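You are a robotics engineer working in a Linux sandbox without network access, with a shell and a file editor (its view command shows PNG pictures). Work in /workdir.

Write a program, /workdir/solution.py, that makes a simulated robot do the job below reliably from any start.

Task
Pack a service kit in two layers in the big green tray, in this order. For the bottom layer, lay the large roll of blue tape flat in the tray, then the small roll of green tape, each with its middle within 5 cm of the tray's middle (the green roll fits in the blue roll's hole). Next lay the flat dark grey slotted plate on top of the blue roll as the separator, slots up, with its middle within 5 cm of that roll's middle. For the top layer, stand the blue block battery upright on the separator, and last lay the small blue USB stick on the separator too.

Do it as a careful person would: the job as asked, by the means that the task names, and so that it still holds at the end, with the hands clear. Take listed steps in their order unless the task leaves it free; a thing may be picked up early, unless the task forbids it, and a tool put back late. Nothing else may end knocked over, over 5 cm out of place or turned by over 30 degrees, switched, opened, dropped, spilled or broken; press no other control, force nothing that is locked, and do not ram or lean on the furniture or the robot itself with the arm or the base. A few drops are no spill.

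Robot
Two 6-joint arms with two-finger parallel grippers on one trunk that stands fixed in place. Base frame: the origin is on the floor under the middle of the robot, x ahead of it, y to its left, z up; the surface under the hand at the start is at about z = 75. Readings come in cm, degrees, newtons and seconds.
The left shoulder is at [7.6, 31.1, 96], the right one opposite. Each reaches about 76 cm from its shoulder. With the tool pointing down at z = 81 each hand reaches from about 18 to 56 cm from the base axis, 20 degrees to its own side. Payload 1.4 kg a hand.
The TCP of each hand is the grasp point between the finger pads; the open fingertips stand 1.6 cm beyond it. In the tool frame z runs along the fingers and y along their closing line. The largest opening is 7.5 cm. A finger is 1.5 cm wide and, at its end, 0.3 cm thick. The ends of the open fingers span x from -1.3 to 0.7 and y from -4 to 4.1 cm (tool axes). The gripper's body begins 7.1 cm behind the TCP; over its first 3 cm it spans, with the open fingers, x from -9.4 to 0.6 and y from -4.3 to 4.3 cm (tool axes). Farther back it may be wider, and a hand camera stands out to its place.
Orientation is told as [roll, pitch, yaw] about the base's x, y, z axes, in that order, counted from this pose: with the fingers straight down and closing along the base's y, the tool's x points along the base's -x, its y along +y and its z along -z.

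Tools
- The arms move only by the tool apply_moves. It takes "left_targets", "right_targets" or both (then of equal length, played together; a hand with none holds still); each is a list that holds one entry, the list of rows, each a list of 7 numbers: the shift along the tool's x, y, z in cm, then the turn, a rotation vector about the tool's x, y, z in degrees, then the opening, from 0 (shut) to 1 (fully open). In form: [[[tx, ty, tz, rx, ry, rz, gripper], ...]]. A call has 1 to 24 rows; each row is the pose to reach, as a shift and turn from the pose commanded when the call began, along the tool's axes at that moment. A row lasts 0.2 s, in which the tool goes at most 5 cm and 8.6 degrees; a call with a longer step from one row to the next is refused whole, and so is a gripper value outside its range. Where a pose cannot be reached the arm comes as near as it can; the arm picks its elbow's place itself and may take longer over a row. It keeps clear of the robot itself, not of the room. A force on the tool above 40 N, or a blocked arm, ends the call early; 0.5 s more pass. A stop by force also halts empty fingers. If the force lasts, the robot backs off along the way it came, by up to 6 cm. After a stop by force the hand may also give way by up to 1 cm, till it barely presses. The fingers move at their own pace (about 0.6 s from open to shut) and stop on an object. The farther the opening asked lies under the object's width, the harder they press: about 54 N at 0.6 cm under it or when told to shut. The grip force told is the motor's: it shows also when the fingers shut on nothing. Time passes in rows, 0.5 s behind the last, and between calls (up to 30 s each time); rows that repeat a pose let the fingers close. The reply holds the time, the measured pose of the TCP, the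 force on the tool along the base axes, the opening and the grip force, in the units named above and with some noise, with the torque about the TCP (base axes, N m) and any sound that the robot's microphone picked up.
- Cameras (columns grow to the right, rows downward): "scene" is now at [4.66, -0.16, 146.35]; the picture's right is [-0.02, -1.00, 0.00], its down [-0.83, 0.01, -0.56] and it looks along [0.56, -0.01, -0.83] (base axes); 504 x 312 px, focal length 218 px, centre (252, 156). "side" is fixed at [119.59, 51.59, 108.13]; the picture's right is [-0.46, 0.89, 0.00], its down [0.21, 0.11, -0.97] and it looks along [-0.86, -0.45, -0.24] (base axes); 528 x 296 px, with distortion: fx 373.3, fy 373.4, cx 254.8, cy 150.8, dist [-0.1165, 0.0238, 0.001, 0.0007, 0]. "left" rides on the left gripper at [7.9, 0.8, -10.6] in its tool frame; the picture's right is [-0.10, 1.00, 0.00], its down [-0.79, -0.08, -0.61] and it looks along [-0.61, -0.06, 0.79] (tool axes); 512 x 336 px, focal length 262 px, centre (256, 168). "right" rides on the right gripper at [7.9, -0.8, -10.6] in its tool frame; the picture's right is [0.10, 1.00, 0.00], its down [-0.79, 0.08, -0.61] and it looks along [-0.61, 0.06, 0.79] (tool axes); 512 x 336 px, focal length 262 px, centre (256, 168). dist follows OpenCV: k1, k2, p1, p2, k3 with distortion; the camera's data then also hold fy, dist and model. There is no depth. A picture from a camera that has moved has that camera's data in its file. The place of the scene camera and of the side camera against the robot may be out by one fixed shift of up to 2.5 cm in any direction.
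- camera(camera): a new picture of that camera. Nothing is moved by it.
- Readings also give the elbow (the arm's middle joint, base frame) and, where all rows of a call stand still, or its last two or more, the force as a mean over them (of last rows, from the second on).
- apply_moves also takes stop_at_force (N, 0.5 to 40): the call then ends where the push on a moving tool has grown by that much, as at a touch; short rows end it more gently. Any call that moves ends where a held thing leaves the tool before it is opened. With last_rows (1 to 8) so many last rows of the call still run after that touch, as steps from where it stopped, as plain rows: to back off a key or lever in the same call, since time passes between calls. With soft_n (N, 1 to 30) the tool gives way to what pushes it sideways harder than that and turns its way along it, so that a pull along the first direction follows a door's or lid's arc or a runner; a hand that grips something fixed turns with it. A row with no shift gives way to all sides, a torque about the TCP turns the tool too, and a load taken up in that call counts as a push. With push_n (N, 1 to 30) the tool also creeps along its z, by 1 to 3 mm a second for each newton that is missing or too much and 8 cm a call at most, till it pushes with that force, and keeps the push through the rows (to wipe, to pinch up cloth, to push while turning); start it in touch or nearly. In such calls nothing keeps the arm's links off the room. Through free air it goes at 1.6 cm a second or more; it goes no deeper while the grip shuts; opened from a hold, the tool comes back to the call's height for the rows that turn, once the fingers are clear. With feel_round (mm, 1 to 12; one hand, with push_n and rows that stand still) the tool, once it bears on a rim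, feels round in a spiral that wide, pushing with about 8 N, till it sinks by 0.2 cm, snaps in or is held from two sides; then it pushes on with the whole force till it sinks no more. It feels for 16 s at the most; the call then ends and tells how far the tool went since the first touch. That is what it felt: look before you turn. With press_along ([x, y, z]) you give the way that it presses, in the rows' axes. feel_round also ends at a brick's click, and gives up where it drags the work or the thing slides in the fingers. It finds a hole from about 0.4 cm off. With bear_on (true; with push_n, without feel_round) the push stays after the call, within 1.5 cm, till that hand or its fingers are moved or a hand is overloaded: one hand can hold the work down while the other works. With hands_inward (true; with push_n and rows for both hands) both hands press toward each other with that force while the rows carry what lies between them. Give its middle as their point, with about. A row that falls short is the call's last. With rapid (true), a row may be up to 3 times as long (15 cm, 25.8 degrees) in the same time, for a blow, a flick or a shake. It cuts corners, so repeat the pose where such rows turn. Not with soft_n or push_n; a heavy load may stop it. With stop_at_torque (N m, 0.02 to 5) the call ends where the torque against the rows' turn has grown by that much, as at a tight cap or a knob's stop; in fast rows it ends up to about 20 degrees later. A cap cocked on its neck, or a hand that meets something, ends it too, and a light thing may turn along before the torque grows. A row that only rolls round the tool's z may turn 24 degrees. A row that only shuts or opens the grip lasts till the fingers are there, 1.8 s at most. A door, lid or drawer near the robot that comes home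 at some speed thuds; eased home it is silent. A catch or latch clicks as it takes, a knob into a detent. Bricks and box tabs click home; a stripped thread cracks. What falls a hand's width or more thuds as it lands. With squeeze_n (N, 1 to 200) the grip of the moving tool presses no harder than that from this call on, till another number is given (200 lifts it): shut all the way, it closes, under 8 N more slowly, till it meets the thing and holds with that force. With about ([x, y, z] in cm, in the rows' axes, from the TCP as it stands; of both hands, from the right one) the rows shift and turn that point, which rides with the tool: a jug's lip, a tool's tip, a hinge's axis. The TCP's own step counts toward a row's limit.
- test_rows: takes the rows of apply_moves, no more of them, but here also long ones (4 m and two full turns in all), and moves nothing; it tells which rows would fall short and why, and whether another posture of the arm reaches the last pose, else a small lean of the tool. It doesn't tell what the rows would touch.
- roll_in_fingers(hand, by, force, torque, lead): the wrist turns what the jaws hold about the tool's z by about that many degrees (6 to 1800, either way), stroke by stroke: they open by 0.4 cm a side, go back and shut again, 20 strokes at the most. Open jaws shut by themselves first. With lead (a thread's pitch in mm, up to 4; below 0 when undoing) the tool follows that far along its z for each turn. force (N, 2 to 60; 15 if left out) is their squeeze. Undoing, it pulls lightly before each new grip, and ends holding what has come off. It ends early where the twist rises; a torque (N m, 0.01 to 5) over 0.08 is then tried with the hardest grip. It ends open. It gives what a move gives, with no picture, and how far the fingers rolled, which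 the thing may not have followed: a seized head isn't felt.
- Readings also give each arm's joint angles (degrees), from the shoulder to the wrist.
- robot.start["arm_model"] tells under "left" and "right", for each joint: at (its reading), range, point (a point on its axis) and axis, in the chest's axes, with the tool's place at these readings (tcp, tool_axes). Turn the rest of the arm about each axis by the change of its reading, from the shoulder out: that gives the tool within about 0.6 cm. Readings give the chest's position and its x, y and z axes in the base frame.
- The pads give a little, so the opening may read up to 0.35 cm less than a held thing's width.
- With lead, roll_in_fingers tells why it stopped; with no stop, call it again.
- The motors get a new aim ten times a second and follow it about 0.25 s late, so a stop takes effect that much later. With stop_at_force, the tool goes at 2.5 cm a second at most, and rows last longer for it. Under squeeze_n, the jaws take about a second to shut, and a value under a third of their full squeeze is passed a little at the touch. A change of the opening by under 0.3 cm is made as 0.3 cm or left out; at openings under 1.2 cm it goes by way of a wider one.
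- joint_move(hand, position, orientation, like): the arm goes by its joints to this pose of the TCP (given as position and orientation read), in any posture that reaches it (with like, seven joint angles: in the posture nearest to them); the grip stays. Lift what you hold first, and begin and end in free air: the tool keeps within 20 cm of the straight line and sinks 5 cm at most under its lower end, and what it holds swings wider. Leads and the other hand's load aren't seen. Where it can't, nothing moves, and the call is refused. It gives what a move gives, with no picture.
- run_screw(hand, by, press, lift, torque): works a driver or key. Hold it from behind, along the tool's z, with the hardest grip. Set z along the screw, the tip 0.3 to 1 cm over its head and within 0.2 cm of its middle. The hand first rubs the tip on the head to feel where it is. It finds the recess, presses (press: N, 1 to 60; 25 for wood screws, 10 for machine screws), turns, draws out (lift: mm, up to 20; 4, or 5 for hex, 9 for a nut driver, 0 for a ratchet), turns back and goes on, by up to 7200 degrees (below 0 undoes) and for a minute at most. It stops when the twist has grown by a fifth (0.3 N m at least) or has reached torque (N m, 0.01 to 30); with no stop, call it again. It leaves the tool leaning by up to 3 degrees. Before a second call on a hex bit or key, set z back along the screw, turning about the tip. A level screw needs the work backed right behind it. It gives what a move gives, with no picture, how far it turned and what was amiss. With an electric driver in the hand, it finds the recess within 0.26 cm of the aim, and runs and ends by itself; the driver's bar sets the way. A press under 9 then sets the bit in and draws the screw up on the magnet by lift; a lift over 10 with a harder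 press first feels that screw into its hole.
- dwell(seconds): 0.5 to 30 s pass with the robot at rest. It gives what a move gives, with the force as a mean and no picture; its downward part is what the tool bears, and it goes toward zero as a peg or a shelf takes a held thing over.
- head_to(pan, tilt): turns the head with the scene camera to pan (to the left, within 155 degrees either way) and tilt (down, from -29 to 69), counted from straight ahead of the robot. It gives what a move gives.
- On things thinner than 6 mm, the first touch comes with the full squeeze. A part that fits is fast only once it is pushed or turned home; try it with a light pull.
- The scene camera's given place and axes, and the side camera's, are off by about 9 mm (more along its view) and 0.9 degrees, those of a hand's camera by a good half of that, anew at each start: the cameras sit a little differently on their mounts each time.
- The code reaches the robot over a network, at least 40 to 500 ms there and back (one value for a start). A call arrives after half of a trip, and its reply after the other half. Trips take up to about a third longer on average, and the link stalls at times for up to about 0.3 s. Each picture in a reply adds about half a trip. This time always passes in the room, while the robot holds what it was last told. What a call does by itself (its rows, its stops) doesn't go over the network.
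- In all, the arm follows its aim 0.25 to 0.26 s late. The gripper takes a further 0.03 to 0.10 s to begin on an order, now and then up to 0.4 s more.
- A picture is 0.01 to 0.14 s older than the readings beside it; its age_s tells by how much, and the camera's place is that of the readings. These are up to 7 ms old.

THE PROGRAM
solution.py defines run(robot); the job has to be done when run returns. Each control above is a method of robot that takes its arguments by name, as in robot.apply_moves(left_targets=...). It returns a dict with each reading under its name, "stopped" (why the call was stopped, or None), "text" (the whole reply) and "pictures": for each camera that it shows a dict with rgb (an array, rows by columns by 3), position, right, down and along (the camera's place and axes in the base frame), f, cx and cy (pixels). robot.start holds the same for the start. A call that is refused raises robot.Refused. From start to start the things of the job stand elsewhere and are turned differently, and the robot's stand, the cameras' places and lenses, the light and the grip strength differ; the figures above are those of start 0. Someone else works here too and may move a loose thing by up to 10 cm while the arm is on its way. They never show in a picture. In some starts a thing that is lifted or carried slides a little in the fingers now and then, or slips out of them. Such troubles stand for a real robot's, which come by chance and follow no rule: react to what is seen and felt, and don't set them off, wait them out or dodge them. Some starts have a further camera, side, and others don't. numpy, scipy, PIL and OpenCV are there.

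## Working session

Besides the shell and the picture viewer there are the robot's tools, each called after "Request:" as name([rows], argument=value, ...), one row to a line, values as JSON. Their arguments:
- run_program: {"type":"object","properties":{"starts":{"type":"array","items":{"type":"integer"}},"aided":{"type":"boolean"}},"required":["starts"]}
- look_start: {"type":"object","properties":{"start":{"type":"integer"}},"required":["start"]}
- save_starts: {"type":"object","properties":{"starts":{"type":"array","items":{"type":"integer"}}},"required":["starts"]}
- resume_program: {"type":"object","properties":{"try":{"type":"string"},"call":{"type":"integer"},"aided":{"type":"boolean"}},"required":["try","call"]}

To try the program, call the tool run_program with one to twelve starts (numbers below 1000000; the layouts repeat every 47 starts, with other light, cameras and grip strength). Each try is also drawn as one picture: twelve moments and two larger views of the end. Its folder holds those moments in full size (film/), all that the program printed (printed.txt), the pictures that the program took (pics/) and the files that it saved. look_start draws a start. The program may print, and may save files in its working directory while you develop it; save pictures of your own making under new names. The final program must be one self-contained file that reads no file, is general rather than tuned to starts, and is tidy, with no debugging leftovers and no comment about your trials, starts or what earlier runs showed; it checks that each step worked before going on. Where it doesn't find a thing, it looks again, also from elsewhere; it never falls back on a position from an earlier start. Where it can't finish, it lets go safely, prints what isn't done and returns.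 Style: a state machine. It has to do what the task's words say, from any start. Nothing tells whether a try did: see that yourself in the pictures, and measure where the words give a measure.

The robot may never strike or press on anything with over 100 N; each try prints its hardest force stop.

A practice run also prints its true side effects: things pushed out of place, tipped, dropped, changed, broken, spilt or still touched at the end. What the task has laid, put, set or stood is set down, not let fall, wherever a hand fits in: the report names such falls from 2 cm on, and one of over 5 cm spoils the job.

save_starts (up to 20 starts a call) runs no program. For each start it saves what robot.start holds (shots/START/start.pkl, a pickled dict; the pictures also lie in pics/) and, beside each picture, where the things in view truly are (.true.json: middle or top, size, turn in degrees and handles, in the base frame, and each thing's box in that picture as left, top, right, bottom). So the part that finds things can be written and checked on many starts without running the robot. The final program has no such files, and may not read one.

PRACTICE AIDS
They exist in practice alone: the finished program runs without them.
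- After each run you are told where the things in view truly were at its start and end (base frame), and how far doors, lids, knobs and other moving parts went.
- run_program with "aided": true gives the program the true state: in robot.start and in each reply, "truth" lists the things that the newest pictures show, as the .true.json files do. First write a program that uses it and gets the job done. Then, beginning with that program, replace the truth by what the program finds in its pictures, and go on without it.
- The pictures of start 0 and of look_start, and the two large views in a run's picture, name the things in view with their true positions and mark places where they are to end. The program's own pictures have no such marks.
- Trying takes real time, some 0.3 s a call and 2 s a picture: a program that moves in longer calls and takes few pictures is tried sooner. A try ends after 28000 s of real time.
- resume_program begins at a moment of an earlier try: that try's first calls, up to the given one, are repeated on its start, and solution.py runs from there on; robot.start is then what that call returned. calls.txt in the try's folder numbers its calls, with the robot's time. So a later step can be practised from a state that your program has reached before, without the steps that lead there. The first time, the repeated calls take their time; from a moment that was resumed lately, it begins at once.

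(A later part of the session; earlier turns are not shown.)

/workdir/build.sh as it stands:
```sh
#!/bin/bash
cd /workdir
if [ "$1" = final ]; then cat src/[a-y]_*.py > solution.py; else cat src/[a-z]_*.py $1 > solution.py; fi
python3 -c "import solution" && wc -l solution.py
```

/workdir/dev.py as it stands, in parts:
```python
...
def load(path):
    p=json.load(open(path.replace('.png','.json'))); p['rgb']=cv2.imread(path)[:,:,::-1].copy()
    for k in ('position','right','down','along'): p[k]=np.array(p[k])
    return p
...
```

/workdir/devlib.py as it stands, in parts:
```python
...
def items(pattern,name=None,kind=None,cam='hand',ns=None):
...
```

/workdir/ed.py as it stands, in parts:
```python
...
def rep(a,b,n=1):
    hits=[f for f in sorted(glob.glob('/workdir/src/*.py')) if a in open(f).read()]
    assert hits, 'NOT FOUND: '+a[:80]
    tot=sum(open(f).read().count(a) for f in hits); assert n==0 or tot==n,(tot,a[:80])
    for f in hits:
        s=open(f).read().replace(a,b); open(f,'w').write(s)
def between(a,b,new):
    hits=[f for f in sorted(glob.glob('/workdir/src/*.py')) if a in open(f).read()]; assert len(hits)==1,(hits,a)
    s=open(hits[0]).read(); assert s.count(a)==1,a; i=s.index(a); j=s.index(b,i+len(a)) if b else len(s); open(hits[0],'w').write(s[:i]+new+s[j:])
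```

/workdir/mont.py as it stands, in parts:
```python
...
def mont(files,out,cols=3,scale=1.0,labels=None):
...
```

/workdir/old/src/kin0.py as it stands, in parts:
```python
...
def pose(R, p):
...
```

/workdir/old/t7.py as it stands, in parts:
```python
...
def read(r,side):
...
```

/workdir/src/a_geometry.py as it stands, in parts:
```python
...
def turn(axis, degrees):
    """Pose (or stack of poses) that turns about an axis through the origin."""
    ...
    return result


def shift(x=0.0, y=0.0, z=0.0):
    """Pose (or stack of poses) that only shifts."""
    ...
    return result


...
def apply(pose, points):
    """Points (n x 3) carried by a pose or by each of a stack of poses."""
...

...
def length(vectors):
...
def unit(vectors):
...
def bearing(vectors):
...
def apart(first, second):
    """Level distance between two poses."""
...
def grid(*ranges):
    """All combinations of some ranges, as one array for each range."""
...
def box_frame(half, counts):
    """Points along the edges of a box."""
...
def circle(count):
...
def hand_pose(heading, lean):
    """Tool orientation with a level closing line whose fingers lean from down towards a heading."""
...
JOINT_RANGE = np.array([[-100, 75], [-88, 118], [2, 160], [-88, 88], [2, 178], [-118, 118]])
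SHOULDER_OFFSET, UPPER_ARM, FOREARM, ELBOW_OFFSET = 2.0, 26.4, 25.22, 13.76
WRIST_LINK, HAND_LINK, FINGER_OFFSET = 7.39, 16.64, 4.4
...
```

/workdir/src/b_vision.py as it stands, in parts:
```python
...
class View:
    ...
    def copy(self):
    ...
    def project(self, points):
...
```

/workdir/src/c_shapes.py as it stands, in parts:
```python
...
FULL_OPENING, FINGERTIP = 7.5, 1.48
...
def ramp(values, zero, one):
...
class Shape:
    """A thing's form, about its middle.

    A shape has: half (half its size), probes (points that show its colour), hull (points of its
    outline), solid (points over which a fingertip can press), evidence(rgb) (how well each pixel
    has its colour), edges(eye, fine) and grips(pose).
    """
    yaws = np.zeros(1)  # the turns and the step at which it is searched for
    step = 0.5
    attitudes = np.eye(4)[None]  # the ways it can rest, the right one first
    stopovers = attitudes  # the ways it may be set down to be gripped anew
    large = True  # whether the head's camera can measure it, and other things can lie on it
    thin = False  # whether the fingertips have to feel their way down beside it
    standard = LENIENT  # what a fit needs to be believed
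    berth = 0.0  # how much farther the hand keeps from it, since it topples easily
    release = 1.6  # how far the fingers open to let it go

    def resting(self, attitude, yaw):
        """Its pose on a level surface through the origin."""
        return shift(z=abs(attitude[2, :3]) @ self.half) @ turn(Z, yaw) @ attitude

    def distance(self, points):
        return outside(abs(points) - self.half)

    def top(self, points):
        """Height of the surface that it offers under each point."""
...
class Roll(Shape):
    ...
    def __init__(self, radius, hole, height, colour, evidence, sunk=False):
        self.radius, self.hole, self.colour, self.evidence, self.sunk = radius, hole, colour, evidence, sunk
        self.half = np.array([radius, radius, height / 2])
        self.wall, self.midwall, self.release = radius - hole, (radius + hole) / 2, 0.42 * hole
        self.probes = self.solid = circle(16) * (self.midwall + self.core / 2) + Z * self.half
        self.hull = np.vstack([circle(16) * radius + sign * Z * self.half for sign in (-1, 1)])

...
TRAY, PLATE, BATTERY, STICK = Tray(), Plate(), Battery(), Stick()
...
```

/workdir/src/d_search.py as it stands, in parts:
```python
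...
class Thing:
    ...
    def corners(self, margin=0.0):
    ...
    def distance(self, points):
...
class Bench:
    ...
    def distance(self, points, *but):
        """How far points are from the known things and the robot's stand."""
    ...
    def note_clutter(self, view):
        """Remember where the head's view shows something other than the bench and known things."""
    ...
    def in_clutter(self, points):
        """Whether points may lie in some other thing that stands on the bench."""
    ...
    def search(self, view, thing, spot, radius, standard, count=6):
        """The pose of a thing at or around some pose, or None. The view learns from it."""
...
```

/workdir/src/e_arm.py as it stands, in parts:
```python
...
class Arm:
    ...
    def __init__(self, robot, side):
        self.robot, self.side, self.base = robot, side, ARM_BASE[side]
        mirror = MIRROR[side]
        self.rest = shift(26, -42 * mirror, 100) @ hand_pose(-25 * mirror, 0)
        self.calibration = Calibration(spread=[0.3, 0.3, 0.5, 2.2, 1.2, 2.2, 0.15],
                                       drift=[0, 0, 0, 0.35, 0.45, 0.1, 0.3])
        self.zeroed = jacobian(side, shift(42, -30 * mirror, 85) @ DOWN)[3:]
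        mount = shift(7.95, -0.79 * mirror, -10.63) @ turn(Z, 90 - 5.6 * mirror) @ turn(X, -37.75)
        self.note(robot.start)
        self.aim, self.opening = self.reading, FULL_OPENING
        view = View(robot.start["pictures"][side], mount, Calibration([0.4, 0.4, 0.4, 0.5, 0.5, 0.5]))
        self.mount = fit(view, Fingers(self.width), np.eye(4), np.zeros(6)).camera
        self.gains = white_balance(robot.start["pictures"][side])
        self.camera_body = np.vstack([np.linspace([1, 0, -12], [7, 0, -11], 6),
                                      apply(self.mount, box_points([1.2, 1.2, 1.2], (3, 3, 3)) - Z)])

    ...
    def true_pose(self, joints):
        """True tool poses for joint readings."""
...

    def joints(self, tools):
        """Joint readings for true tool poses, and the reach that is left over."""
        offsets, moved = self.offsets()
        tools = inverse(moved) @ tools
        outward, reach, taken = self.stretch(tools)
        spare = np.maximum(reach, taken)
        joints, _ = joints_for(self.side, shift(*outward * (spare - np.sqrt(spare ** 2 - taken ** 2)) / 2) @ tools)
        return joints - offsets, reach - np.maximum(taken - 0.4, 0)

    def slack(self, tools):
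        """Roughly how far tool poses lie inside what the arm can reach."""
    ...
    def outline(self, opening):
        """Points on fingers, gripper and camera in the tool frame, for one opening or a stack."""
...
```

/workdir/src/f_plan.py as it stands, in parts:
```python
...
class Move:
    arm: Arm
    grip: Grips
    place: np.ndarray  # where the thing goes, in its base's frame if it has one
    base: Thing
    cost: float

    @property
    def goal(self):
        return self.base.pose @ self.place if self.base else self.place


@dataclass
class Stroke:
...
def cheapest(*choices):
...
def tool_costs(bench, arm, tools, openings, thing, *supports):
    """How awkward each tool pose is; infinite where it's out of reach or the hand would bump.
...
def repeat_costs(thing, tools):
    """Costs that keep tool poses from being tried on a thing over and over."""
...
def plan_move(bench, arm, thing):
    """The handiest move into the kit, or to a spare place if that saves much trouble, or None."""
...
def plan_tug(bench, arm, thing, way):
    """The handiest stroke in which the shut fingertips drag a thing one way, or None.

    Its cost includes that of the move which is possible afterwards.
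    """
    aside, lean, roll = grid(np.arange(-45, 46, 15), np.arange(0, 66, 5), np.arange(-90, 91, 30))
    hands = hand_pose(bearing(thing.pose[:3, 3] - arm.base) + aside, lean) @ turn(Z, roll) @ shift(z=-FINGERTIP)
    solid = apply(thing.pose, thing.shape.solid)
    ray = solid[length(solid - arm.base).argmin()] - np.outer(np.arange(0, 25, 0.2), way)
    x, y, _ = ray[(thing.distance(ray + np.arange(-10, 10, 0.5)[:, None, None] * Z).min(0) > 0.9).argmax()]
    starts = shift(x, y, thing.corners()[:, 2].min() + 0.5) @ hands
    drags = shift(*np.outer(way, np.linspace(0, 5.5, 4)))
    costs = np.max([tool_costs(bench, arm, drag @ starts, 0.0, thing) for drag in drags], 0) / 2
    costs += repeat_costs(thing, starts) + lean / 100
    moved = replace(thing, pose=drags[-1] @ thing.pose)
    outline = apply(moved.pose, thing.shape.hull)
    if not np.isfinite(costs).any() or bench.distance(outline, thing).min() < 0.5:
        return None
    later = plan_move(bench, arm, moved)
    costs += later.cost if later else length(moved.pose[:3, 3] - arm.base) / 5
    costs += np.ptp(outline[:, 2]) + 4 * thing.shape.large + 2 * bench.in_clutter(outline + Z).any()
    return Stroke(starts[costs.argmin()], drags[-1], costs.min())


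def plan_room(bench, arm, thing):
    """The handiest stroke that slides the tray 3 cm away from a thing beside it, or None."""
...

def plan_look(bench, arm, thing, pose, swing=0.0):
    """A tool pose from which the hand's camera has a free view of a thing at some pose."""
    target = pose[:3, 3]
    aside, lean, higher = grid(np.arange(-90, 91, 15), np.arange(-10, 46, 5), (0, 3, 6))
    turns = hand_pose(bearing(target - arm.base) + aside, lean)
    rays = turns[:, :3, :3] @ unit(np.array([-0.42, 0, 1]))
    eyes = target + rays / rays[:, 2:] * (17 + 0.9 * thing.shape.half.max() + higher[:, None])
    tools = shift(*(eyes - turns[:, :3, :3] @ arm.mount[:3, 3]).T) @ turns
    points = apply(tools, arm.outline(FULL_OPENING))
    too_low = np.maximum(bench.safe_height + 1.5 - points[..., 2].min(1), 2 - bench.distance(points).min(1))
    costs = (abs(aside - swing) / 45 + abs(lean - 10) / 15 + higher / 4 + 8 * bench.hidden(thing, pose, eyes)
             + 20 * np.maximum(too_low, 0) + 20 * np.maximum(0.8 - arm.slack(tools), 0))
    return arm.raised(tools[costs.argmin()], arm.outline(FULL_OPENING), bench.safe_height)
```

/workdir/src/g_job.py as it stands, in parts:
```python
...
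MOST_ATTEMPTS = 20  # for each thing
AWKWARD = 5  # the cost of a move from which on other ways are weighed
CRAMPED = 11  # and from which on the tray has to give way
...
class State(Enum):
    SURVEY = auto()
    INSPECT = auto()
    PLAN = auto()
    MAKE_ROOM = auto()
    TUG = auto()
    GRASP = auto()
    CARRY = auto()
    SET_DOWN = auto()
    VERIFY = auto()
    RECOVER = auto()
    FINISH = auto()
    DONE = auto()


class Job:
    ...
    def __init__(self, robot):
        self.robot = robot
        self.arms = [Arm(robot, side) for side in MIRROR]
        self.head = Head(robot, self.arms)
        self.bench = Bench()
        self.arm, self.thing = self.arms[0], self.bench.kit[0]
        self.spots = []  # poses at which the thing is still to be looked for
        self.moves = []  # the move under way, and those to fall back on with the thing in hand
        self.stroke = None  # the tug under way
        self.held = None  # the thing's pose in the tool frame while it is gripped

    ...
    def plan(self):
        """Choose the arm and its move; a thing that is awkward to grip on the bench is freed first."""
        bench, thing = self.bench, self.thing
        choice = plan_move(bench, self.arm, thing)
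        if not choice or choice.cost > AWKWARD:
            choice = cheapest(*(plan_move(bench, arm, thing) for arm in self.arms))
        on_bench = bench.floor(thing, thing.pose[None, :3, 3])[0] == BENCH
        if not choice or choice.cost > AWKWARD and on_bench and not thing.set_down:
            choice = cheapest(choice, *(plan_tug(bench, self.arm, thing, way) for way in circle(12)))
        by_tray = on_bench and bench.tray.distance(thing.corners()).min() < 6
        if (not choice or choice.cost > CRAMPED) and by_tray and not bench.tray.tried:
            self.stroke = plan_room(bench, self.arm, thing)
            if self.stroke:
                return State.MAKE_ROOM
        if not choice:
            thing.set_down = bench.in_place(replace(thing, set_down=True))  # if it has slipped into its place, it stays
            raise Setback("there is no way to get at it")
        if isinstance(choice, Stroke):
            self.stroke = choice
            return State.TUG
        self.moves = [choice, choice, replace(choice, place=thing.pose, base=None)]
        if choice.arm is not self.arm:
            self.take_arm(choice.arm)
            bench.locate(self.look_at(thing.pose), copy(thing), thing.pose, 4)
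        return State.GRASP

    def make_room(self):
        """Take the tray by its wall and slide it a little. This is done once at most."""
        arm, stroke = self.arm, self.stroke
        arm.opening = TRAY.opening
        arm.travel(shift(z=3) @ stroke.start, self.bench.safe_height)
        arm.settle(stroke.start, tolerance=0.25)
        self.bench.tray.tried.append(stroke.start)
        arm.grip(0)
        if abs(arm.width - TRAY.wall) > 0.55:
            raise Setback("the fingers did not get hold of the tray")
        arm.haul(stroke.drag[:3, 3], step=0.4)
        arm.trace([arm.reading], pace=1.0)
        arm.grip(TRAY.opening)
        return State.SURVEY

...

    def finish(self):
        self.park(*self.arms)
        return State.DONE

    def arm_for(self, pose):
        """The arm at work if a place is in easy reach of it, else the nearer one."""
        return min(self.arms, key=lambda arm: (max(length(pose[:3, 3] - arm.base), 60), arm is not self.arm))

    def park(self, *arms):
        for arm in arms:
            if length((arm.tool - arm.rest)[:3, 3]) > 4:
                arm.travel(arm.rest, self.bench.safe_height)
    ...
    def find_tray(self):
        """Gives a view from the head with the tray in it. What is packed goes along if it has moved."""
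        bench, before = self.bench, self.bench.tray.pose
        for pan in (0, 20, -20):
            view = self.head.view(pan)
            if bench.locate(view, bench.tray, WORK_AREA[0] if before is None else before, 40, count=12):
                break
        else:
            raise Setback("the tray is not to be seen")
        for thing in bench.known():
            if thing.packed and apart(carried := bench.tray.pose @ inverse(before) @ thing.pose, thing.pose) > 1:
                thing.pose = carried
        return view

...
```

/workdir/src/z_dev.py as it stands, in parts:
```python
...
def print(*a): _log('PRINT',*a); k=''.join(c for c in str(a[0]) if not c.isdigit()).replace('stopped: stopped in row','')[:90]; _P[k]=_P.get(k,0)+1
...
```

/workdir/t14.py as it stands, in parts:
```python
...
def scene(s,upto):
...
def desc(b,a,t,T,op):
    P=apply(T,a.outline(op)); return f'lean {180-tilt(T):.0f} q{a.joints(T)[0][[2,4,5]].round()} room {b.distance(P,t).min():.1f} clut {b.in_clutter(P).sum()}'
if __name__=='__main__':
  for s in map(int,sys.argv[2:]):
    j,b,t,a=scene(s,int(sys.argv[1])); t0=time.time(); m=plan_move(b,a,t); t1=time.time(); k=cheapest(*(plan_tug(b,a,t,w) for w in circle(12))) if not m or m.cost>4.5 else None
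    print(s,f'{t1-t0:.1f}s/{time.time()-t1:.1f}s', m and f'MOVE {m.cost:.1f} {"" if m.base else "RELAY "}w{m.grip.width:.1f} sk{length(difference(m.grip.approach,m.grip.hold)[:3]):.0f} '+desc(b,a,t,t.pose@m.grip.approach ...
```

```bash
cd /workdir && cat > moved2.py <<'E'
import sys,pickle,glob,numpy as np,re
seen=set(); starts=set()
for d in sorted(glob.glob('runs/*')):
    try: ds=pickle.load(open(d+'/ds.pkl','rb')); L=open(d+'/log.txt').read()
    except FileNotFoundError: continue
    s=d.split('start')[1]; starts.add(s)
    last={}
    for e in ds:
        for n,t in e['truth'].items():
            c=np.array(t['centre'])
            if n in last and n!='green tray' and not e['known'][n][2] and np.linalg.norm(c-last[n][0])>1 and c[2]<79:
                touched=[int(m) for m in re.findall(r'\[(\d+)\]\s+(?:settle|touch)',L)]
                if not any(last[n][2]<k<=e['n'] for k in touched) and (s,n) not in seen:
                    seen.add((s,n)); a=last[n][0]; r=lambda p:min(np.hypot(p[0]-7.6,abs(p[1])-31.1),99)
                    tr=e['truth'].get('green tray')
                    print(d[5:],e['n'],n,a[:2],'->',c[:2],f'd{np.linalg.norm(c-a):.1f} r{r(a):.1f}->{r(c):.1f} R{np.hypot(*a[:2]):.1f}->{np.hypot(*c[:2]):.1f} yaw',last[n][1],t['yaw'],tr and tr['centre'][:2])
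            last[n]=(c,t['yaw'],e['n'])
print(len(starts))
E
python3 moved2.py | sort -k3,4
```

```text
132
012_start24 216 USB stick [ 64.7 -28.3] -> [ 62.1 -19.5] d9.2 r57.2->55.7 R70.6->65.1 yaw 79.0 83.0 [40.7, 0.7]
023_start176 195 USB stick [ 63.5 -18.7] -> [ 70.6 -17.4] d7.2 r57.3->64.5 R66.2->72.7 yaw 108.0 113.0 [51.1, 6.8]
025_start157 226 USB stick [ 66.2 -13.2] -> [70.4 -7.1] d7.4 r61.3->67.2 R67.5->70.8 yaw -179.0 -171.0 [43.5, 5.9]
022_start127 186 battery [ 54.5 -18.3] -> [ 51.9 -19.1] d2.7 r48.6->45.9 R57.5->55.3 yaw -125.0 -129.0 [42.0, 5.0]
009_start4 12 blue roll [60.9 39.4] -> [69.3 36.5] d8.9 r53.9->61.9 R72.5->78.3 yaw 88.0 86.0 [51.0, 12.0]
012_start17 12 blue roll [58.3 40. ] -> [59.1 34.9] d5.2 r51.5->51.6 R70.7->68.6 yaw 126.0 122.0 [52.2, 8.3]
012_start20 12 blue roll [52.6 48.6] -> [45.1 45.8] d8.0 r48.3->40.3 R71.6->64.3 yaw -119.0 -118.0 [45.5, 10.7]
014_start57 11 blue roll [53.  44.4] -> [60.6 41.5] d8.1 r47.3->54.0 R69.1->73.4 yaw 49.0 52.0 [46.5, 1.9]
015_start49 11 blue roll [71.8 30.5] -> [64.9 29.7] d6.9 r64.2->57.3 R78.0->71.4 yaw -115.0 -114.0 [48.1, 3.7]
015_start70 12 blue roll [56.6 38.5] -> [49.9 44.5] d9.0 r49.6->44.4 R68.5->66.9 yaw 90.0 90.0 [47.0, 10.0]
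015_start77 12 blue roll [56.7 34. ] -> [58.9 41.3] d7.6 r49.2->52.3 R66.1->71.9 yaw -177.0 -176.0 [45.6, 8.0]
016_start164 12 blue roll [56.6 38.5] -> [62.  38.8] d5.4 r49.6->54.9 R68.5->73.1 yaw 90.0 89.0 [47.0, 10.0]
016_start53 12 blue roll [56.3 32.7] -> [62.8 28.1] d8.0 r48.7->55.3 R65.1->68.8 yaw -84.0 -79.0 [37.0, 5.0]
017_start117 12 blue roll [56.6 38.5] -> [50.9 39.3] d5.8 r49.6->44.1 R68.5->64.3 yaw 90.0 90.0 [47.0, 10.0]
018_start352 12 blue roll [56.6 38.5] -> [66.4 37.8] d9.8 r49.6->59.2 R68.5->76.4 yaw 90.0 89.0 [47.0, 10.0]
019_start104 11 blue roll [53.  44.4] -> [48.2 39. ] d7.2 r47.3->41.4 R69.1->62.0 yaw 49.0 52.0 [46.5, 1.9]
019_start106 12 blue roll [50.9 41.3] -> [44.7 44.1] d6.8 r44.5->39.3 R65.5->62.8 yaw 109.0 109.0 [44.9, 10.2]
022_start128 12 blue roll [56.1 41.8] -> [50.7 48.8] d8.8 r49.7->46.6 R70.0->70.4 yaw -116.0 -118.0 [45.1, 11.0]
024_start190 11 blue roll [71.8 30.5] -> [67.  34.9] d6.5 r64.2->59.5 R78.0->75.5 yaw -115.0 -114.0 [48.1, 3.7]
025_start205 11 blue roll [58.3 40. ] -> [52.1 32.7] d9.6 r51.5->44.5 R70.7->61.5 yaw 126.0 130.0 [52.2, 8.3]
025_start207 12 blue roll [56.5 42.2] -> [54.5 47.2] d5.4 r50.1->49.6 R70.5->72.1 yaw -84.0 -86.0 [57.2, 10.0]
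025_start237 11 blue roll [71.8 30.5] -> [76.6 23.4] d8.6 r64.2->69.4 R78.0->80.1 yaw -115.0 -114.0 [48.1, 3.7]
006_start2 37 green roll [43.3 33.9] -> [38.  32.9] d5.4 r35.8->30.5 R55.0->50.3 yaw 29.0 28.0 [48.1, 3.7]
008_start11 42 green roll [39.7 32. ] -> [31. 36.] d9.6 r32.1->23.9 R51.0->47.5 yaw -178.0 -179.0 [41.5, 5.8]
008_start7 40 green roll [33.2 24.4] -> [41.6 22.3] d8.7 r26.5->35.1 R41.2->47.2 yaw -38.0 -32.0 [45.8, 0.6]
009_start1 54 green roll [40.3 29. ] -> [45.4 36.6] d9.2 r32.8->38.2 R49.6->58.3 yaw 29.0 34.0 [48.5, -1.9]
009_start3 46 green roll [43.4 34. ] -> [47.  39.2] d6.3 r35.9->40.2 R55.1->61.2 yaw 26.0 26.0 [50.1, 4.7]
011_start19 53 green roll [39.1 46.5] -> [40.8 37.3] d9.4 r35.1->33.8 R60.8->55.3 yaw -36.0 -25.0 [57.2, 10.0]
011_start32 44 green roll [36.6 40.5] -> [31.6 41.7] d5.1 r30.5->26.2 R54.6->52.3 yaw 1.0 13.0 [42.0, 9.7]
013_start57 44 green roll [39.6 26.9] -> [48.6 22.8] d9.9 r32.3->41.8 R47.9->53.7 yaw -68.0 -69.0 [46.5, 1.9]
014_start55 48 green roll [36.4 29.7] -> [42.3 28.6] d6.0 r28.8->34.8 R47.0->51.1 yaw 51.0 49.0 [57.2, 7.2]
015_start79 45 green roll [36.6 40.5] -> [42.2 45.2] d7.3 r30.5->37.4 R54.6->61.8 yaw 1.0 3.0 [42.0, 9.7]
016_start113 48 green roll [39.1 46.5] -> [40.  39.7] d6.9 r35.1->33.5 R60.8->56.4 yaw -36.0 -38.0 [57.2, 10.0]
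017_start145 48 green roll [44.9 48.3] -> [37.5 48.4] d7.4 r41.1->34.5 R65.9->61.2 yaw 2.0 -1.0 [51.0, 12.0]
017_start70 49 green roll [41.7 49.9] -> [50.6 48.9] d9.0 r38.9->46.5 R65.0->70.4 yaw -111.0 -111.0 [47.0, 10.0]
017_start98 50 green roll [44.9 48.3] -> [35.4 47.2] d9.6 r41.1->32.1 R65.9->59.0 yaw 2.0 4.0 [51.0, 12.0]
018_start117 46 green roll [41.7 49.9] -> [40.4 41.7] d8.3 r38.9->34.5 R65.0->58.1 yaw -111.0 -117.0 [47.0, 10.0]
019_start107 77 green roll [32.7 33.4] -> [39.  40.7] d9.6 r25.2->32.8 R46.7->56.4 yaw 16.0 9.0 [45.8, -1.1]
020_start101 62 green roll [33.2 24.4] -> [39.5 22.7] d6.5 r26.5->33.0 R41.2->45.6 yaw -38.0 -30.0 [45.8, 0.6]
020_start102 70 green roll [36.4 29.7] -> [41.2 26.9] d5.6 r28.8->33.9 R47.0->49.2 yaw 51.0 51.0 [57.2, 7.2]
020_start114 70 green roll [40. 36.] -> [46.  30.1] d8.4 r32.8->38.4 R53.8->55.0 yaw 77.0 74.0 [45.5, 10.7]
021_start111 55 green roll [41.6 34.1] -> [46.3 30.4] d6.0 r34.1->38.7 R53.8->55.4 yaw -119.0 -116.0 [52.2, 8.3]
021_start123 50 green roll [35.6 31.8] -> [34.6 40.1] d8.4 r28.0->28.5 R47.7->53.0 yaw -83.0 -84.0 [47.0, 2.0]
022_start142 53 green roll [40.3 29. ] -> [33.9 33.8] d8.0 r32.8->26.4 R49.6->47.9 yaw 29.0 27.0 [48.5, -1.9]
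024_start192 48 green roll [44.9 48.3] -> [37.1 50.9] d8.2 r41.1->35.5 R65.9->63.0 yaw 2.0 3.0 [51.0, 12.0]
009_start14 104 slotted plate [ 36.3 -44.5] -> [ 40.4 -48.7] d5.9 r31.7->37.2 R57.4->63.3 yaw 143.0 147.0 [52.8, 1.7]
012_start25 100 slotted plate [ 34.7 -29.2] -> [ 32.9 -35. ] d6.1 r27.2->25.6 R45.4->48.0 yaw -96.0 -97.0 [34.0, 16.6]
012_start27 104 slotted plate [ 37.7 -37.9] -> [ 30.7 -42.5] d8.4 r30.9->25.8 R53.5->52.4 yaw 169.0 166.0 [50.6, 3.0]
012_start31 96 slotted plate [ 32.4 -39.7] -> [ 34.9 -43.3] d4.4 r26.2->29.9 R51.2->55.6 yaw 106.0 103.0 [37.0, 0.0]
013_start35 90 slotted plate [ 38.  -36.4] -> [ 43.9 -32.4] d7.1 r30.9->36.3 R52.6->54.6 yaw 136.0 136.0 [51.1, 6.8]
014_start34 102 slotted plate [ 38.8 -31. ] -> [ 38.3 -36.2] d5.2 r31.2->31.1 R49.7->52.7 yaw -155.0 -155.0 [45.1, 11.0]
015_start66 113 slotted plate [ 41.1 -31.3] -> [ 43.5 -38.7] d7.8 r33.5->36.7 R51.7->58.2 yaw 132.0 129.0 [57.2, 10.0]
021_start119 107 slotted plate [ 34.7 -29.2] -> [ 32.7 -39. ] d10.0 r27.2->26.3 R45.4->50.9 yaw -96.0 -115.0 [34.0, 16.6]
023_start174 109 slotted plate [ 36.1 -35.2] -> [ 38.8 -40.8] d6.2 r28.8->32.7 R50.4->56.3 yaw 150.0 148.0 [42.0, 5.0]
023_start188 105 slotted plate [ 37.6 -22.4] -> [ 42.9 -17. ] d7.6 r31.2->38.0 R43.8->46.1 yaw 97.0 97.0 [45.0, 14.5]
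024_start208 98 slotted plate [ 47.  -23.4] -> [ 40.4 -23.1] d6.6 r40.1->33.8 R52.5->46.5 yaw -169.0 -168.0 [45.5, 10.7]
```

```bash
cd /workdir && cat ed.py && python3 - <<'E'
from ed import *
rep('''        self.rest = shift(26, -42 * mirror, 100) @ hand_pose(-25 * mirror, 0)
''','')
rep('''    def joints(self, tools):
''','''    @property
    def rest(self):
        return self.true_pose(PARKED)

    def joints(self, tools):
''')
rep('''SHOULDER_OFFSET, UPPER_ARM''','''PARKED = np.array([-30, 1.5, 98.5, 80, 90, -5])  # out of the head's view of the work
SHOULDER_OFFSET, UPPER_ARM''',0)
between('''    aside, lean, roll = grid(np.arange(-45, 46, 15)''','''    moved = replace(thing''','''    aside, lean, roll, gap = grid(np.arange(-45, 46, 15), np.arange(0, 66, 5), np.arange(-90, 91, 30), np.arange(4))
    hands = hand_pose(bearing(thing.pose[:3, 3] - arm.base) + aside, lean) @ turn(Z, roll) @ shift(z=-FINGERTIP)
    solid = apply(thing.pose, thing.shape.solid)
    ray = solid[length(solid - arm.base).argmin()] - np.outer(np.arange(0, 25, 0.2), way)
    x, y, _ = ray[(thing.distance(ray + np.arange(-10, 10, 0.5)[:, None, None] * Z).min(0) > 0.9).argmax()]
    starts = shift(x, y, thing.corners()[:, 2].min() + 0.5) @ shift(*np.outer(-way, gap)) @ hands
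    drags = shift(*np.outer(way, np.linspace(0, 5.5, 4)))
    costs = np.max([tool_costs(bench, arm, drag @ starts, 0.0, thing) for drag in drags], 0) / 2
    overlap = np.maximum(-thing.distance(apply(starts, arm.outline(0.0))), 0).max(1)
    costs += repeat_costs(thing, starts) + lean / 100 + gap / 5 + 6 * overlap
''')
E
grep -n "def plan_tug" -A26 src/f_plan.py; grep -n "PARKED" -A1 -B1 src/a_geometry.py
```

```text
import glob
def rep(a,b,n=1):
    hits=[f for f in sorted(glob.glob('/workdir/src/*.py')) if a in open(f).read()]
    assert hits, 'NOT FOUND: '+a[:80]
    tot=sum(open(f).read().count(a) for f in hits); assert n==0 or tot==n,(tot,a[:80])
    for f in hits:
        s=open(f).read().replace(a,b); open(f,'w').write(s)
def between(a,b,new):
    hits=[f for f in sorted(glob.glob('/workdir/src/*.py')) if a in open(f).read()]; assert len(hits)==1,(hits,a)
    s=open(hits[0]).read(); assert s.count(a)==1,a; i=s.index(a); j=s.index(b,i+len(a)) if b else len(s); open(hits[0],'w').write(s[:i]+new+s[j:])
87:def plan_tug(bench, arm, thing, way):
88-    """The handiest stroke in which the shut fingertips drag a thing one way, or None.
89-
90-    Its cost includes that of the move which is possible afterwards.
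91-    """
92-    aside, lean, roll, gap = grid(np.arange(-45, 46, 15), np.arange(0, 66, 5), np.arange(-90, 91, 30), np.arange(4))
93-    hands = hand_pose(bearing(thing.pose[:3, 3] - arm.base) + aside, lean) @ turn(Z, roll) @ shift(z=-FINGERTIP)
94-    solid = apply(thing.pose, thing.shape.solid)
95-    ray = solid[length(solid - arm.base).argmin()] - np.outer(np.arange(0, 25, 0.2), way)
96-    x, y, _ = ray[(thing.distance(ray + np.arange(-10, 10, 0.5)[:, None, None] * Z).min(0) > 0.9).argmax()]
97-    starts = shift(x, y, thing.corners()[:, 2].min() + 0.5) @ shift(*np.outer(-way, gap)) @ hands
98-    drags = shift(*np.outer(way, np.linspace(0, 5.5, 4)))
99-    costs = np.max([tool_costs(bench, arm, drag @ starts, 0.0, thing) for drag in drags], 0) / 2
100-    overlap = np.maximum(-thing.distance(apply(starts, arm.outline(0.0))), 0).max(1)
101-    costs += repeat_costs(thing, starts) + lean / 100 + gap / 5 + 6 * overlap
102-    moved = replace(thing, pose=drags[-1] @ thing.pose)
103-    outline = apply(moved.pose, thing.shape.hull)
104-    if not np.isfinite(costs).any() or bench.distance(outline, thing).min() < 0.5:
105-        return None
106-    later = plan_move(bench, arm, moved)
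107-    costs += later.cost if later else length(moved.pose[:3, 3] - arm.base) / 5
108-    costs += np.ptp(outline[:, 2]) + 4 * thing.shape.large + 2 * bench.in_clutter(outline + Z).any()
109-    return Stroke(starts[costs.argmin()], drags[-1], costs.min())
110-
111-
112-def plan_room(bench, arm, thing):
113-    """The handiest stroke that slides the tray 3 cm away from a thing beside it, or None."""
137-JOINT_RANGE = np.array([[-100, 75], [-88, 118], [2, 160], [-88, 88], [2, 178], [-118, 118]])
138:PARKED = np.array([-30, 1.5, 98.5, 80, 90, -5])  # out of the head's view of the work
139-SHOULDER_OFFSET, UPPER_ARM, FOREARM, ELBOW_OFFSET = 2.0, 26.4, 25.22, 13.76
```

```bash
cd /workdir && grep -l "TUG" runs/02[1-5]*/log.txt | sed 's/runs\///;s/\/log.txt//' | tr '\n' ' '; cat > t54.py <<'E'
exec(open('t14.py').read().split("if __name__")[0])
new_tug=plan_tug
s=open('old/src_025/f_plan.py').read(); exec(s[s.index('def plan_tug'):s.index('def plan_room')]); old_tug=plan_tug
def d2(b,a,t,k): return k and f'{k.cost:.1f} {k.drag[:2,3].round(1)} '+desc(b,a,t,k.start,0.)+f' ov {-t.distance(apply(k.start,a.outline(0.))).min():.2f} tipd {t.distance(apply(k.start,[[0,0,FINGERTIP]]))[0]:.1f}'
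for s in map(int,sys.argv[1:]):
    j,b,t,a=scene(s,4); m=plan_move(b,a,t); print(s,'move',m and round(m.cost,1))
    for f in old_tug,new_tug:
        t0=time.time(); k=cheapest(*(f(b,a,t,w) for w in circle(12))); print('   ',f'{time.time()-t0:.0f}s',d2(b,a,t,k))
j,b,t,a=scene(2,0); a=j.arms[0]
for x in (75,76,77,78,79,80):
    t.pose=shift(x,23.4,76.25); m=plan_move(b,a,t); print(x,'move',m and round(m.cost,1))
    for f in old_tug,new_tug:
        t0=time.time(); k=cheapest(*(f(b,a,t,w) for w in circle(12))); print('   ',f'{time.time()-t0:.0f}s',d2(b,a,t,k))
E
python3 t54.py 2 3 4 5 8 16 19
```

```text
021_start111 021_start123 022_start126 022_start127 022_start129 022_start141 022_start144 022_start147 023_start157 023_start174 023_start176 024_start190 024_start191 024_start192 024_start193 024_start194 024_start204 024_start207 025_start146 025_start157 025_start193 025_start204 025_start207 025_start237 025_start238 025_start239 025_start240 025_start254 2 move 11.8
    3s 7.7 [-4.8 -2.8] lean 60 q[ 45.  62. -78.] room 1.0 clut 0 ov 0.16 tipd 0.9
    9s 7.7 [-5.5  0. ] lean 60 q[ 42.  61. -79.] room 2.5 clut 0 ov -0.34 tipd 1.0
3 move 13.9
    3s 4.6 [-5.5  0. ] lean 55 q[ 44.  93. -58.] room 14.7 clut 0 ov 0.32 tipd 0.9
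    7s 4.8 [-5.5  0. ] lean 50 q[42. 86. 87.] room 14.7 clut 0 ov 0.01 tipd 0.9
4 move None
    2s 10.7 [-4.8 -2.8] lean 60 q[ 30.  61. -79.] room 3.5 clut 0 ov 0.13 tipd 1.0
    5s 10.8 [-4.8 -2.8] lean 55 q[  32.   63. -111.] room 2.9 clut 0 ov -0.28 tipd 1.0
5 move 7.5
    3s 5.2 [-4.8 -2.8] lean 50 q[ 42.  80. -69.] room 3.2 clut 0 ov 0.21 tipd 1.0
    8s 5.3 [-4.8 -2.8] lean 50 q[36. 88. 58.] room 4.0 clut 0 ov -0.29 tipd 1.0
8 move 3.7
    6s 3.9 [-0.  -5.5] lean 35 q[60. 92.  3.] room 6.4 clut 0 ov -0.60 tipd 1.0
    18s 3.9 [-0.  -5.5] lean 35 q[60. 92.  3.] room 6.4 clut 0 ov -0.60 tipd 1.0
16 move 7.9
    5s 4.5 [-4.8 -2.8] lean 45 q[ 43.  68. -54.] room 1.2 clut 0 ov 0.13 tipd 1.1
    15s 4.5 [-4.8 -2.8] lean 45 q[39. 77. 16.] room 1.0 clut 0 ov -0.15 tipd 1.1
19 move 14.5
    3s 10.8 [-4.8 -2.8] lean 50 q[45. 87. 58.] room 1.4 clut 9 ov -0.20 tipd 1.1
    9s 10.7 [-4.8 -2.8] lean 50 q[ 34.  66. -82.] room 2.2 clut 11 ov -0.23 tipd 2.0
75 move 4.7
    3s 9.1 [-5.5  0. ] lean 40 q[ 29.  92. -28.] room 1.7 clut 0 ov 0.81 tipd 1.0
    12s 9.7 [-5.5  0. ] lean 45 q[ 30.  79. -41.] room 2.5 clut 0 ov -0.08 tipd 3.0
76 move None
    3s 9.0 [-4.8  2.7] lean 50 q[ 51.  79. -39.] room 1.3 clut 0 ov 0.68 tipd 1.0
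    11s 11.1 [-4.8  2.7] lean 50 q[ 35.  66. -52.] room 2.3 clut 0 ov 0.26 tipd 1.3
77 move None
    2s 9.2 [-4.8  2.7] lean 50 q[ 44.  79. -39.] room 1.4 clut 0 ov 0.68 tipd 1.0
    10s 12.3 [-5.5  0. ] lean 55 q[ 39.  63. -81.] room 2.0 clut 0 ov 0.33 tipd 3.6
78 move None
    2s 9.9 [-4.8  2.7] lean 50 q[ 33.  79. -39.] room 1.5 clut 0 ov 0.68 tipd 1.0
    8s 13.4 [-5.5  0. ] lean 50 q[  40.   65. -113.] room 2.4 clut 0 ov 0.29 tipd 3.0
79 move None
    2s 11.7 [-5.5  0. ] lean 55 q[ 48.  63. -81.] room 1.8 clut 0 ov 0.80 tipd 1.0
    7s 14.2 [-5.5  0. ] lean 50 q[  40.   65. -113.] room 2.4 clut 0 ov 0.40 tipd 2.0
80 move None
    1s 14.1 [-4.8  2.7] lean 60 q[ 45.  62. -78.] room 0.8 clut 0 ov 0.85 tipd 1.0
    6s 17.8 [-4.8  2.7] lean 55 q[  46.   64. -110.] room 1.3 clut 0 ov 0.56 tipd 1.0
```

```bash
cd /workdir && python3 - <<'E'
from ed import *
between('''    aside, lean, roll, gap = grid(np.arange(-45, 46, 15)''','''    moved = replace(thing''','''    aside, lean, roll = grid(np.arange(-45, 46, 7.5), np.arange(0, 66, 5), np.arange(-90, 91, 30))
    hands = hand_pose(bearing(thing.pose[:3, 3] - arm.base) + aside, lean) @ turn(Z, roll) @ shift(z=-FINGERTIP)
    solid, (gap, height) = apply(thing.pose, thing.shape.solid), thing.shape.tug_from
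    ray = solid[length(solid - arm.base).argmin()] - np.outer(np.arange(0, 25, 0.2), way)
    x, y, _ = ray[(thing.distance(ray + np.arange(-10, 10, 0.5)[:, None, None] * Z).min(0) > gap).argmax()]
    starts = shift(x, y, thing.corners()[:, 2].min() + height) @ hands
    drags = shift(*np.outer(way, np.linspace(0, 5.5, 4)))
    costs = np.max([tool_costs(bench, arm, drag @ starts, 0.0, thing) for drag in drags], 0) / 2
    overlap = -thing.distance(apply(starts, arm.outline(0.0))).min(1)
    costs += repeat_costs(thing, starts) + lean / 100 + 5 * ramp(overlap, 0.2, 0.8)
''')
rep('''    release = 1.6  # how far the fingers open to let it go
''','''    release = 1.6  # how far the fingers open to let it go
    tug_from = 0.9, 0.5  # how far beside it and above its underside the fingertips begin to drag it
''')
rep('''        self.probes = self.solid = circle(16)''','''        self.tug_from = 0.6 * hole, height - 1.2
        self.probes = self.solid = circle(16)''')
rep("solid (points over which a fingertip can press)","solid (points within its material)")

# tray slides
between('''def plan_room(''','''def plan_look''','''def plan_slide(bench, arm, way):
    """The handiest stroke that slides the tray 3 cm one way, or None."""
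    tray, way = bench.tray.pose, 3 * unit(way * [1, 1, 0])
    grips = TRAY.grips(tray)
    starts, drag = tray @ grips.approach, shift(*way)
    costs = grips.cost + tool_costs(bench, arm, starts, grips.opening, None) + repeat_costs(bench.tray, starts) / 2
    costs += abs(np.cross((starts - tray)[:, :3, 3], way)[:, 2]) / 12
    costs[arm.slack(drag @ starts) < 1] = np.inf
    in_the_way = bench.in_clutter(apply(drag @ tray, box_frame(TRAY.half - Z, (40, 30, 2)))).sum() > 3
    return Stroke(starts[costs.argmin()], drag, costs.min()) if np.isfinite(costs).any() and not in_the_way else None


''')
rep('''        if (not choice or choice.cost > CRAMPED) and by_tray and not bench.tray.tried:
            self.stroke = plan_room(bench, self.arm, thing)
            if self.stroke:
                return State.MAKE_ROOM
''','''        slides = len(bench.tray.tried)
        if (not choice or choice.cost > CRAMPED + 4 * slides) and by_tray and slides < MOST_SLIDES:
            self.stroke = plan_slide(bench, self.arm, (bench.tray.pose - thing.pose)[:3, 3])
            if self.stroke:
                return State.SLIDE_TRAY
''')
rep('''    def make_room(self):
        """Take the tray by its wall and slide it a little. This is done once at most."""
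        arm, stroke = self.arm, self.stroke
        arm.opening = TRAY.opening
''','''    def slide_tray(self):
        """Take the tray by its wall and slide it a little."""
        arm, tray, stroke = self.arm, self.bench.tray, self.stroke
        if not tray.tried:
            self.tray_home = tray.pose
        tray.tried.append(stroke.start)
        arm.opening = TRAY.opening
''')
rep('''        self.bench.tray.tried.append(stroke.start)
''','')
rep('MAKE_ROOM','SLIDE_TRAY',0)
rep('''        self.stroke = None  # the tug under way
''','''        self.stroke = None  # the tug or slide under way
        self.tray_home = None  # where the tray stood before it had to give way
''')
rep('''AWKWARD = 5 ''','''MOST_SLIDES = 4  # of the tray, to make room
AWKWARD = 5 ''')
rep('''    def finish(self):
        self.park(*self.arms)
        return State.DONE
''','''    def finish(self):
        """Take the hands away. A tray that had to give way by more than a little is slid back."""
        tray = self.bench.tray
        self.park(*self.arms)
        if 1 < len(tray.tried) <= 2 * MOST_SLIDES:
            self.bench.note_clutter(self.find_tray())
            self.stroke = plan_slide(self.bench, self.arm, (self.tray_home - tray.pose)[:3, 3])
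            if self.stroke and apart(tray.pose, self.tray_home) > 3:
                return State.SLIDE_TRAY
        return State.DONE
''')
rep('''        """Gives a view from the head with the tray in it. What is packed goes along if it has moved."""''','''        """Gives a view from the head with the tray in it.

        If it has moved, what is packed goes along, and the top layer has to be looked at again.
        """''')
rep('''                thing.pose = carried
''','''                thing.pose, thing.packed = carried, thing.shape.large
''')
E
./build.sh && python3 t54.py 2 3 4 5 16 19
```

```text
1758 solution.py
2 move 11.8
    3s 7.7 [-4.8 -2.8] lean 60 q[ 45.  62. -78.] room 1.0 clut 0 ov 0.16 tipd 0.9
    5s 6.9 [-5.5  0. ] lean 55 q[  48.   70. -105.] room 1.6 clut 0 ov -0.50 tipd 1.0
3 move 13.9
    2s 4.6 [-5.5  0. ] lean 55 q[ 44.  93. -58.] room 14.7 clut 0 ov 0.32 tipd 0.9
    4s 4.7 [-5.5  0. ] lean 50 q[42. 86. 87.] room 14.7 clut 0 ov 0.01 tipd 0.9
4 move None
    2s 10.7 [-4.8 -2.8] lean 60 q[ 30.  61. -79.] room 3.5 clut 0 ov 0.13 tipd 1.0
    3s 10.6 [-4.8 -2.8] lean 60 q[ 38.  69. -73.] room 1.8 clut 0 ov 0.13 tipd 1.0
5 move 7.5
    3s 5.2 [-4.8 -2.8] lean 50 q[ 42.  80. -69.] room 3.2 clut 0 ov 0.21 tipd 1.0
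    5s 5.2 [-4.8 -2.8] lean 50 q[41. 95. 64.] room 2.1 clut 0 ov -0.49 tipd 1.0
16 move 7.9
    5s 4.5 [-4.8 -2.8] lean 45 q[ 43.  68. -54.] room 1.2 clut 0 ov 0.13 tipd 1.1
    10s 4.5 [-4.8 -2.8] lean 45 q[ 34.  62. -62.] room 1.8 clut 0 ov 0.00 tipd 1.1
19 move 14.5
    2s 10.8 [-4.8 -2.8] lean 50 q[45. 87. 58.] room 1.4 clut 9 ov -0.20 tipd 1.1
    6s 10.8 [-4.8 -2.8] lean 50 q[45. 87. 58.] room 1.4 clut 9 ov -0.20 tipd 1.1
75 move 4.7
    3s 9.1 [-5.5  0. ] lean 40 q[ 29.  92. -28.] room 1.7 clut 0 ov 0.81 tipd 1.0
    5s 8.5 [-5.5  0. ] lean 50 q[ 52.  78. -40.] room 2.9 clut 0 ov 0.09 tipd 2.4
76 move None
    3s 9.0 [-4.8  2.7] lean 50 q[ 51.  79. -39.] room 1.3 clut 0 ov 0.68 tipd 1.0
    5s 9.1 [-5.5  0. ] lean 50 q[41. 90.  0.] room 3.0 clut 0 ov -0.11 tipd 2.4
77 move None
    2s 9.2 [-4.8  2.7] lean 50 q[ 44.  79. -39.] room 1.4 clut 0 ov 0.68 tipd 1.0
    4s 9.0 [-5.5  0. ] lean 50 q[ 36.  85. -34.] room 2.5 clut 0 ov 0.09 tipd 2.4
78 move None
    2s 9.9 [-4.8  2.7] lean 50 q[ 33.  79. -39.] room 1.5 clut 0 ov 0.68 tipd 1.0
    4s 10.1 [-5.5  0. ] lean 55 q[ 35.  56. -88.] room 3.3 clut 0 ov 0.25 tipd 2.4
79 move None
    2s 11.7 [-5.5  0. ] lean 55 q[ 48.  63. -81.] room 1.8 clut 0 ov 0.80 tipd 1.0
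    4s 11.3 [-5.5  0. ] lean 60 q[ 36.  54. -85.] room 3.7 clut 0 ov 0.31 tipd 2.4
80 move None
    1s 14.1 [-4.8  2.7] lean 60 q[ 45.  62. -78.] room 0.8 clut 0 ov 0.85 tipd 1.0
    3s 15.5 [-5.5  0. ] lean 55 q[  38.   63. -111.] room 2.9 clut 0 ov 0.14 tipd 2.4
```

```bash
cd /workdir && head -30 exp1.py exp2.py exp3.py exp4.py; cat > t55.py <<'E'
exec(open('t14.py').read().split("if __name__")[0])
for s in range(36):
    j,b,t,a=scene(s,4); out=[]
    for th in (b.stick,):
        w=unit((b.tray.pose-th.pose)[:3,3]*[1,1,0])
        for d in (-3,3,6,9): out.append(int(b.in_clutter(apply(shift(*d*w)@b.tray.pose,box_frame(TRAY.half-Z,(40,30,2)))).sum()))
        k=plan_slide(b,a,w)
    print(s,out,k and round(k.cost,1))
E
python3 t55.py; sed -n 220,232p runs/025_start157/calls.txt
```

```text
==> exp1.py <==

def _exp(self):
    b=self.bench; self.survey(); self.thing=b.plate; self.spots=[b.plate.pose]; self.inspect(); arm=self.arm
    self.thing=th=b.stick; t=_TR['USB stick']; self.spots=[shift(*t['centre'])]; self.inspect()
    for mode in ('press','hook'):
        c=th.pose[:3,3]+th.pose[:3,:3]@STICK.middle; out=unit((c-arm.base)*[1,1,0])
        tip=c+Z*.45 if mode=='press' else c+out*(abs(out@th.pose[:3,:3])@STICK.half+.9)-Z*.45
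        lean,roll=grid(np.arange(0,63,2.5),(0,-30,30,-60,60,-90,90))
        T=shift(*tip)@hand_pose(bearing(out),lean)@turn(Z,roll)@shift(z=-1.48)
        cost=tool_costs(b,arm,T,0.,th)+lean/30; k=cost.argmin(); _log('tug',mode,lean[k],roll[k],cost[k]); T=T[k]
        arm.opening=0; arm.travel(shift(z=2.5)@T,b.safe_height); arm.settle(shift(z=.5 if mode=='press' else 1.3)@T); arm.touch_down(T)
        for i in range(4):
            arm.trace((shift(*(-1.5*out))@arm.aim)[None],.6); _log('   moved',(arm.tool-T)[:3,3],_REC[-1][2]['right_wrist_force'])
        arm.view(); _log(_TR['USB stick'])
        arm.glide(shift(z=4)@arm.tool); self.spots=[shift(*_TR['USB stick']['centre'])]; self.inspect()
Job.run=_exp

==> exp2.py <==

# only tug the stick
def _run(self):
    b=self.bench; self.park(*self.arms); view=self.find_tray()
    for t in b.kit[:3]: b.locate(view,t,*WORK_AREA)
    b.note_clutter(view)
    for t in (b.plate,b.stick,b.stick,b.stick):
        self.thing,self.spots=t,b.spots(view,t)
        while self.inspect() is State.INSPECT: pass
        if t is b.stick and len(t.tried)<2:
            try: self.tug()
            except Setback as e: print(e)
    self.park(*self.arms)
Job.run=_run

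==> exp3.py <==

# ---- EXPERIMENT: let things go in mid-carry
_DROP={}
_WHICH=['battery','USB stick']
_follow=Arm.follow
def _follow2(s,aims,**o):
    j=_J[0]
    if j is not None and j.held is not None and s is j.arm and j.thing.name in _WHICH:
        rng=np.random.default_rng(int(abs(j.bench.tray.pose[0,3])*1000)+len(j.thing.name))
        d=_DROP.setdefault(j.thing.name,[int(rng.choice([0,1,1,1,1,2,3])),rng.uniform(.25,1)])
        d[0]-=1
        if d[0]==-1:
            k=max(1,int(len(aims)*d[1]))
            _follow(s,aims[:k]); s.opening=min(s.width+.9,7.5); _follow(s,[s.aim]*3); s.opening=0; _follow(s,[s.aim]*3)
            _log('DROPPED at',s.tool[:3,3]); raise Setback('DROP')
    _follow(s,aims,**o)
Arm.follow=_follow2

==> exp4.py <==

# ---- EXPERIMENT: let things go in mid-carry
_DROP={}
_WHICH=['blue roll','green roll','slotted plate']
_follow=Arm.follow
def _follow2(s,aims,**o):
    j=_J[0]
    if j is not None and j.held is not None and s is j.arm and j.thing.name in _WHICH:
        rng=np.random.default_rng(int(abs(j.bench.tray.pose[0,3])*1000)+len(j.thing.name))
        d=_DROP.setdefault(j.thing.name,[int(rng.choice([0,1,1,1,1,1,2])),rng.uniform(.25,1)])
        d[0]-=1
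        if d[0]==-1:
            k=max(1,int(len(aims)*d[1]))
            _follow(s,aims[:k]); s.opening=min(s.width+.9,7.5); _follow(s,[s.aim]*3); s.opening=0; _follow(s,[s.aim]*3)
            _log('DROPPED at',s.tool[:3,3]); raise Setback('DROP')
    _follow(s,aims,**o)
Arm.follow=_follow2
0 [0, 0, 0, 3] 3.0
1 [0, 0, 1, 19] 2.3
2 [1, 33, 40, 44] None
3 [0, 27, 40, 43] None
4 [10, 30, 35, 39] None
5 [2, 32, 37, 41] None
6 [0, 43, 49, 59] None
7 [4, 33, 39, 39] None
8 [0, 0, 0, 1] 3.4
9 [6, 33, 38, 42] None
10 [20, 14, 27, 34] None
11 [0, 9, 11, 20] None
12 [8, 11, 31, 33] None
13 [0, 0, 0, 9] 2.1
14 [0, 0, 0, 1] 2.6
15 [5, 32, 41, 44] None
16 [3, 33, 44, 48] None
17 [0, 0, 0, 4] 3.5
18 [0, 0, 3, 18] 2.4
19 [2, 6, 15, 23] None
20 [0, 5, 12, 37] None
21 [4, 33, 37, 41] None
22 [0, 25, 37, 44] None
23 [0, 42, 46, 54] None
24 [0, 23, 31, 45] None
25 [2, 34, 45, 44] None
26 [0, 8, 22, 32] None
27 [0, 0, 0, 3] 2.5
28 [0, 33, 37, 41] None
29 [0, 11, 31, 38] None
30 [5, 30, 34, 37] None
31 [0, 14, 41, 43] None
32 [0, 33, 44, 49] None
33 [0, 41, 45, 51] None
34 [0, 12, 41, 43] None
35 [0, 0, 0, 13] 3.0
220 324.3 s apply_moves
221 325.7 s dwell
222 325.9 s camera
223 331.6 s apply_moves
224 334.0 s apply_moves
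225 335.4 s dwell
226 335.6 s camera
227 337.9 s apply_moves
228 343.2 s apply_moves
229 343.3 s camera
230 350.0 s apply_moves
231 351.9 s apply_moves
232 353.3 s dwell
```

```bash
cd /workdir && cat > t55.py <<'E'
exec(open('t52.py').read().split("if __name__")[0])
import re
ims=[];labs=[]
for d in sorted(glob.glob('runs/02[1235]_*')):
    m=re.search(r'\[(\d+)\] PLAN USB',open(d+'/log.txt').read())
    j,b=scene(d[5:],int(m[1]),[0]*7); a=j.arms[1]
    e=[e for e in items(d[5:],cam='head') if e['n']<int(m[1])][-1]; v=e['view']; v.rgb*=j.head.gains; b.note_clutter(v)
    w=unit((b.tray.pose-b.stick.pose)[:3,3]*[1,1,0]); out=[]
    for k in (-3,3,6,9): P=apply(shift(*k*w)@b.tray.pose,box_frame(TRAY.half-Z,(40,30,2))); out.append(int(b.in_clutter(P).sum()))
    print(d[5:],out)
    if out[1]>3 and len(ims)<4:
        im=np.clip(v.rgb,0,255).astype(np.uint8)[:,:,::-1].copy(); im[b.overview.clear>0,2]=255
        P=apply(shift(*3*w)@b.tray.pose,box_frame(TRAY.half-Z,(40,30,2)))
        for u in v.project(P[b.in_clutter(P)]): cv2.circle(im,tuple(u.astype(int)),1,(255,0,0),-1)
        ims.append(im); labs.append(d[5:])
if ims: mont(ims,'v/a.png',2,1.3,labs)
E
python3 t55.py | awk '{printf "%s; ", $0}'
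```

```text
Traceback (most recent call last):
  File "/workdir/t55.py", line 8, in <module>
    w=unit((b.tray.pose-b.stick.pose)[:3,3]*[1,1,0]); out=[]
            ~~~~~~~~~~~^~~~~~~~~~~~~
TypeError: unsupported operand type(s) for -: 'float' and 'NoneType'
```

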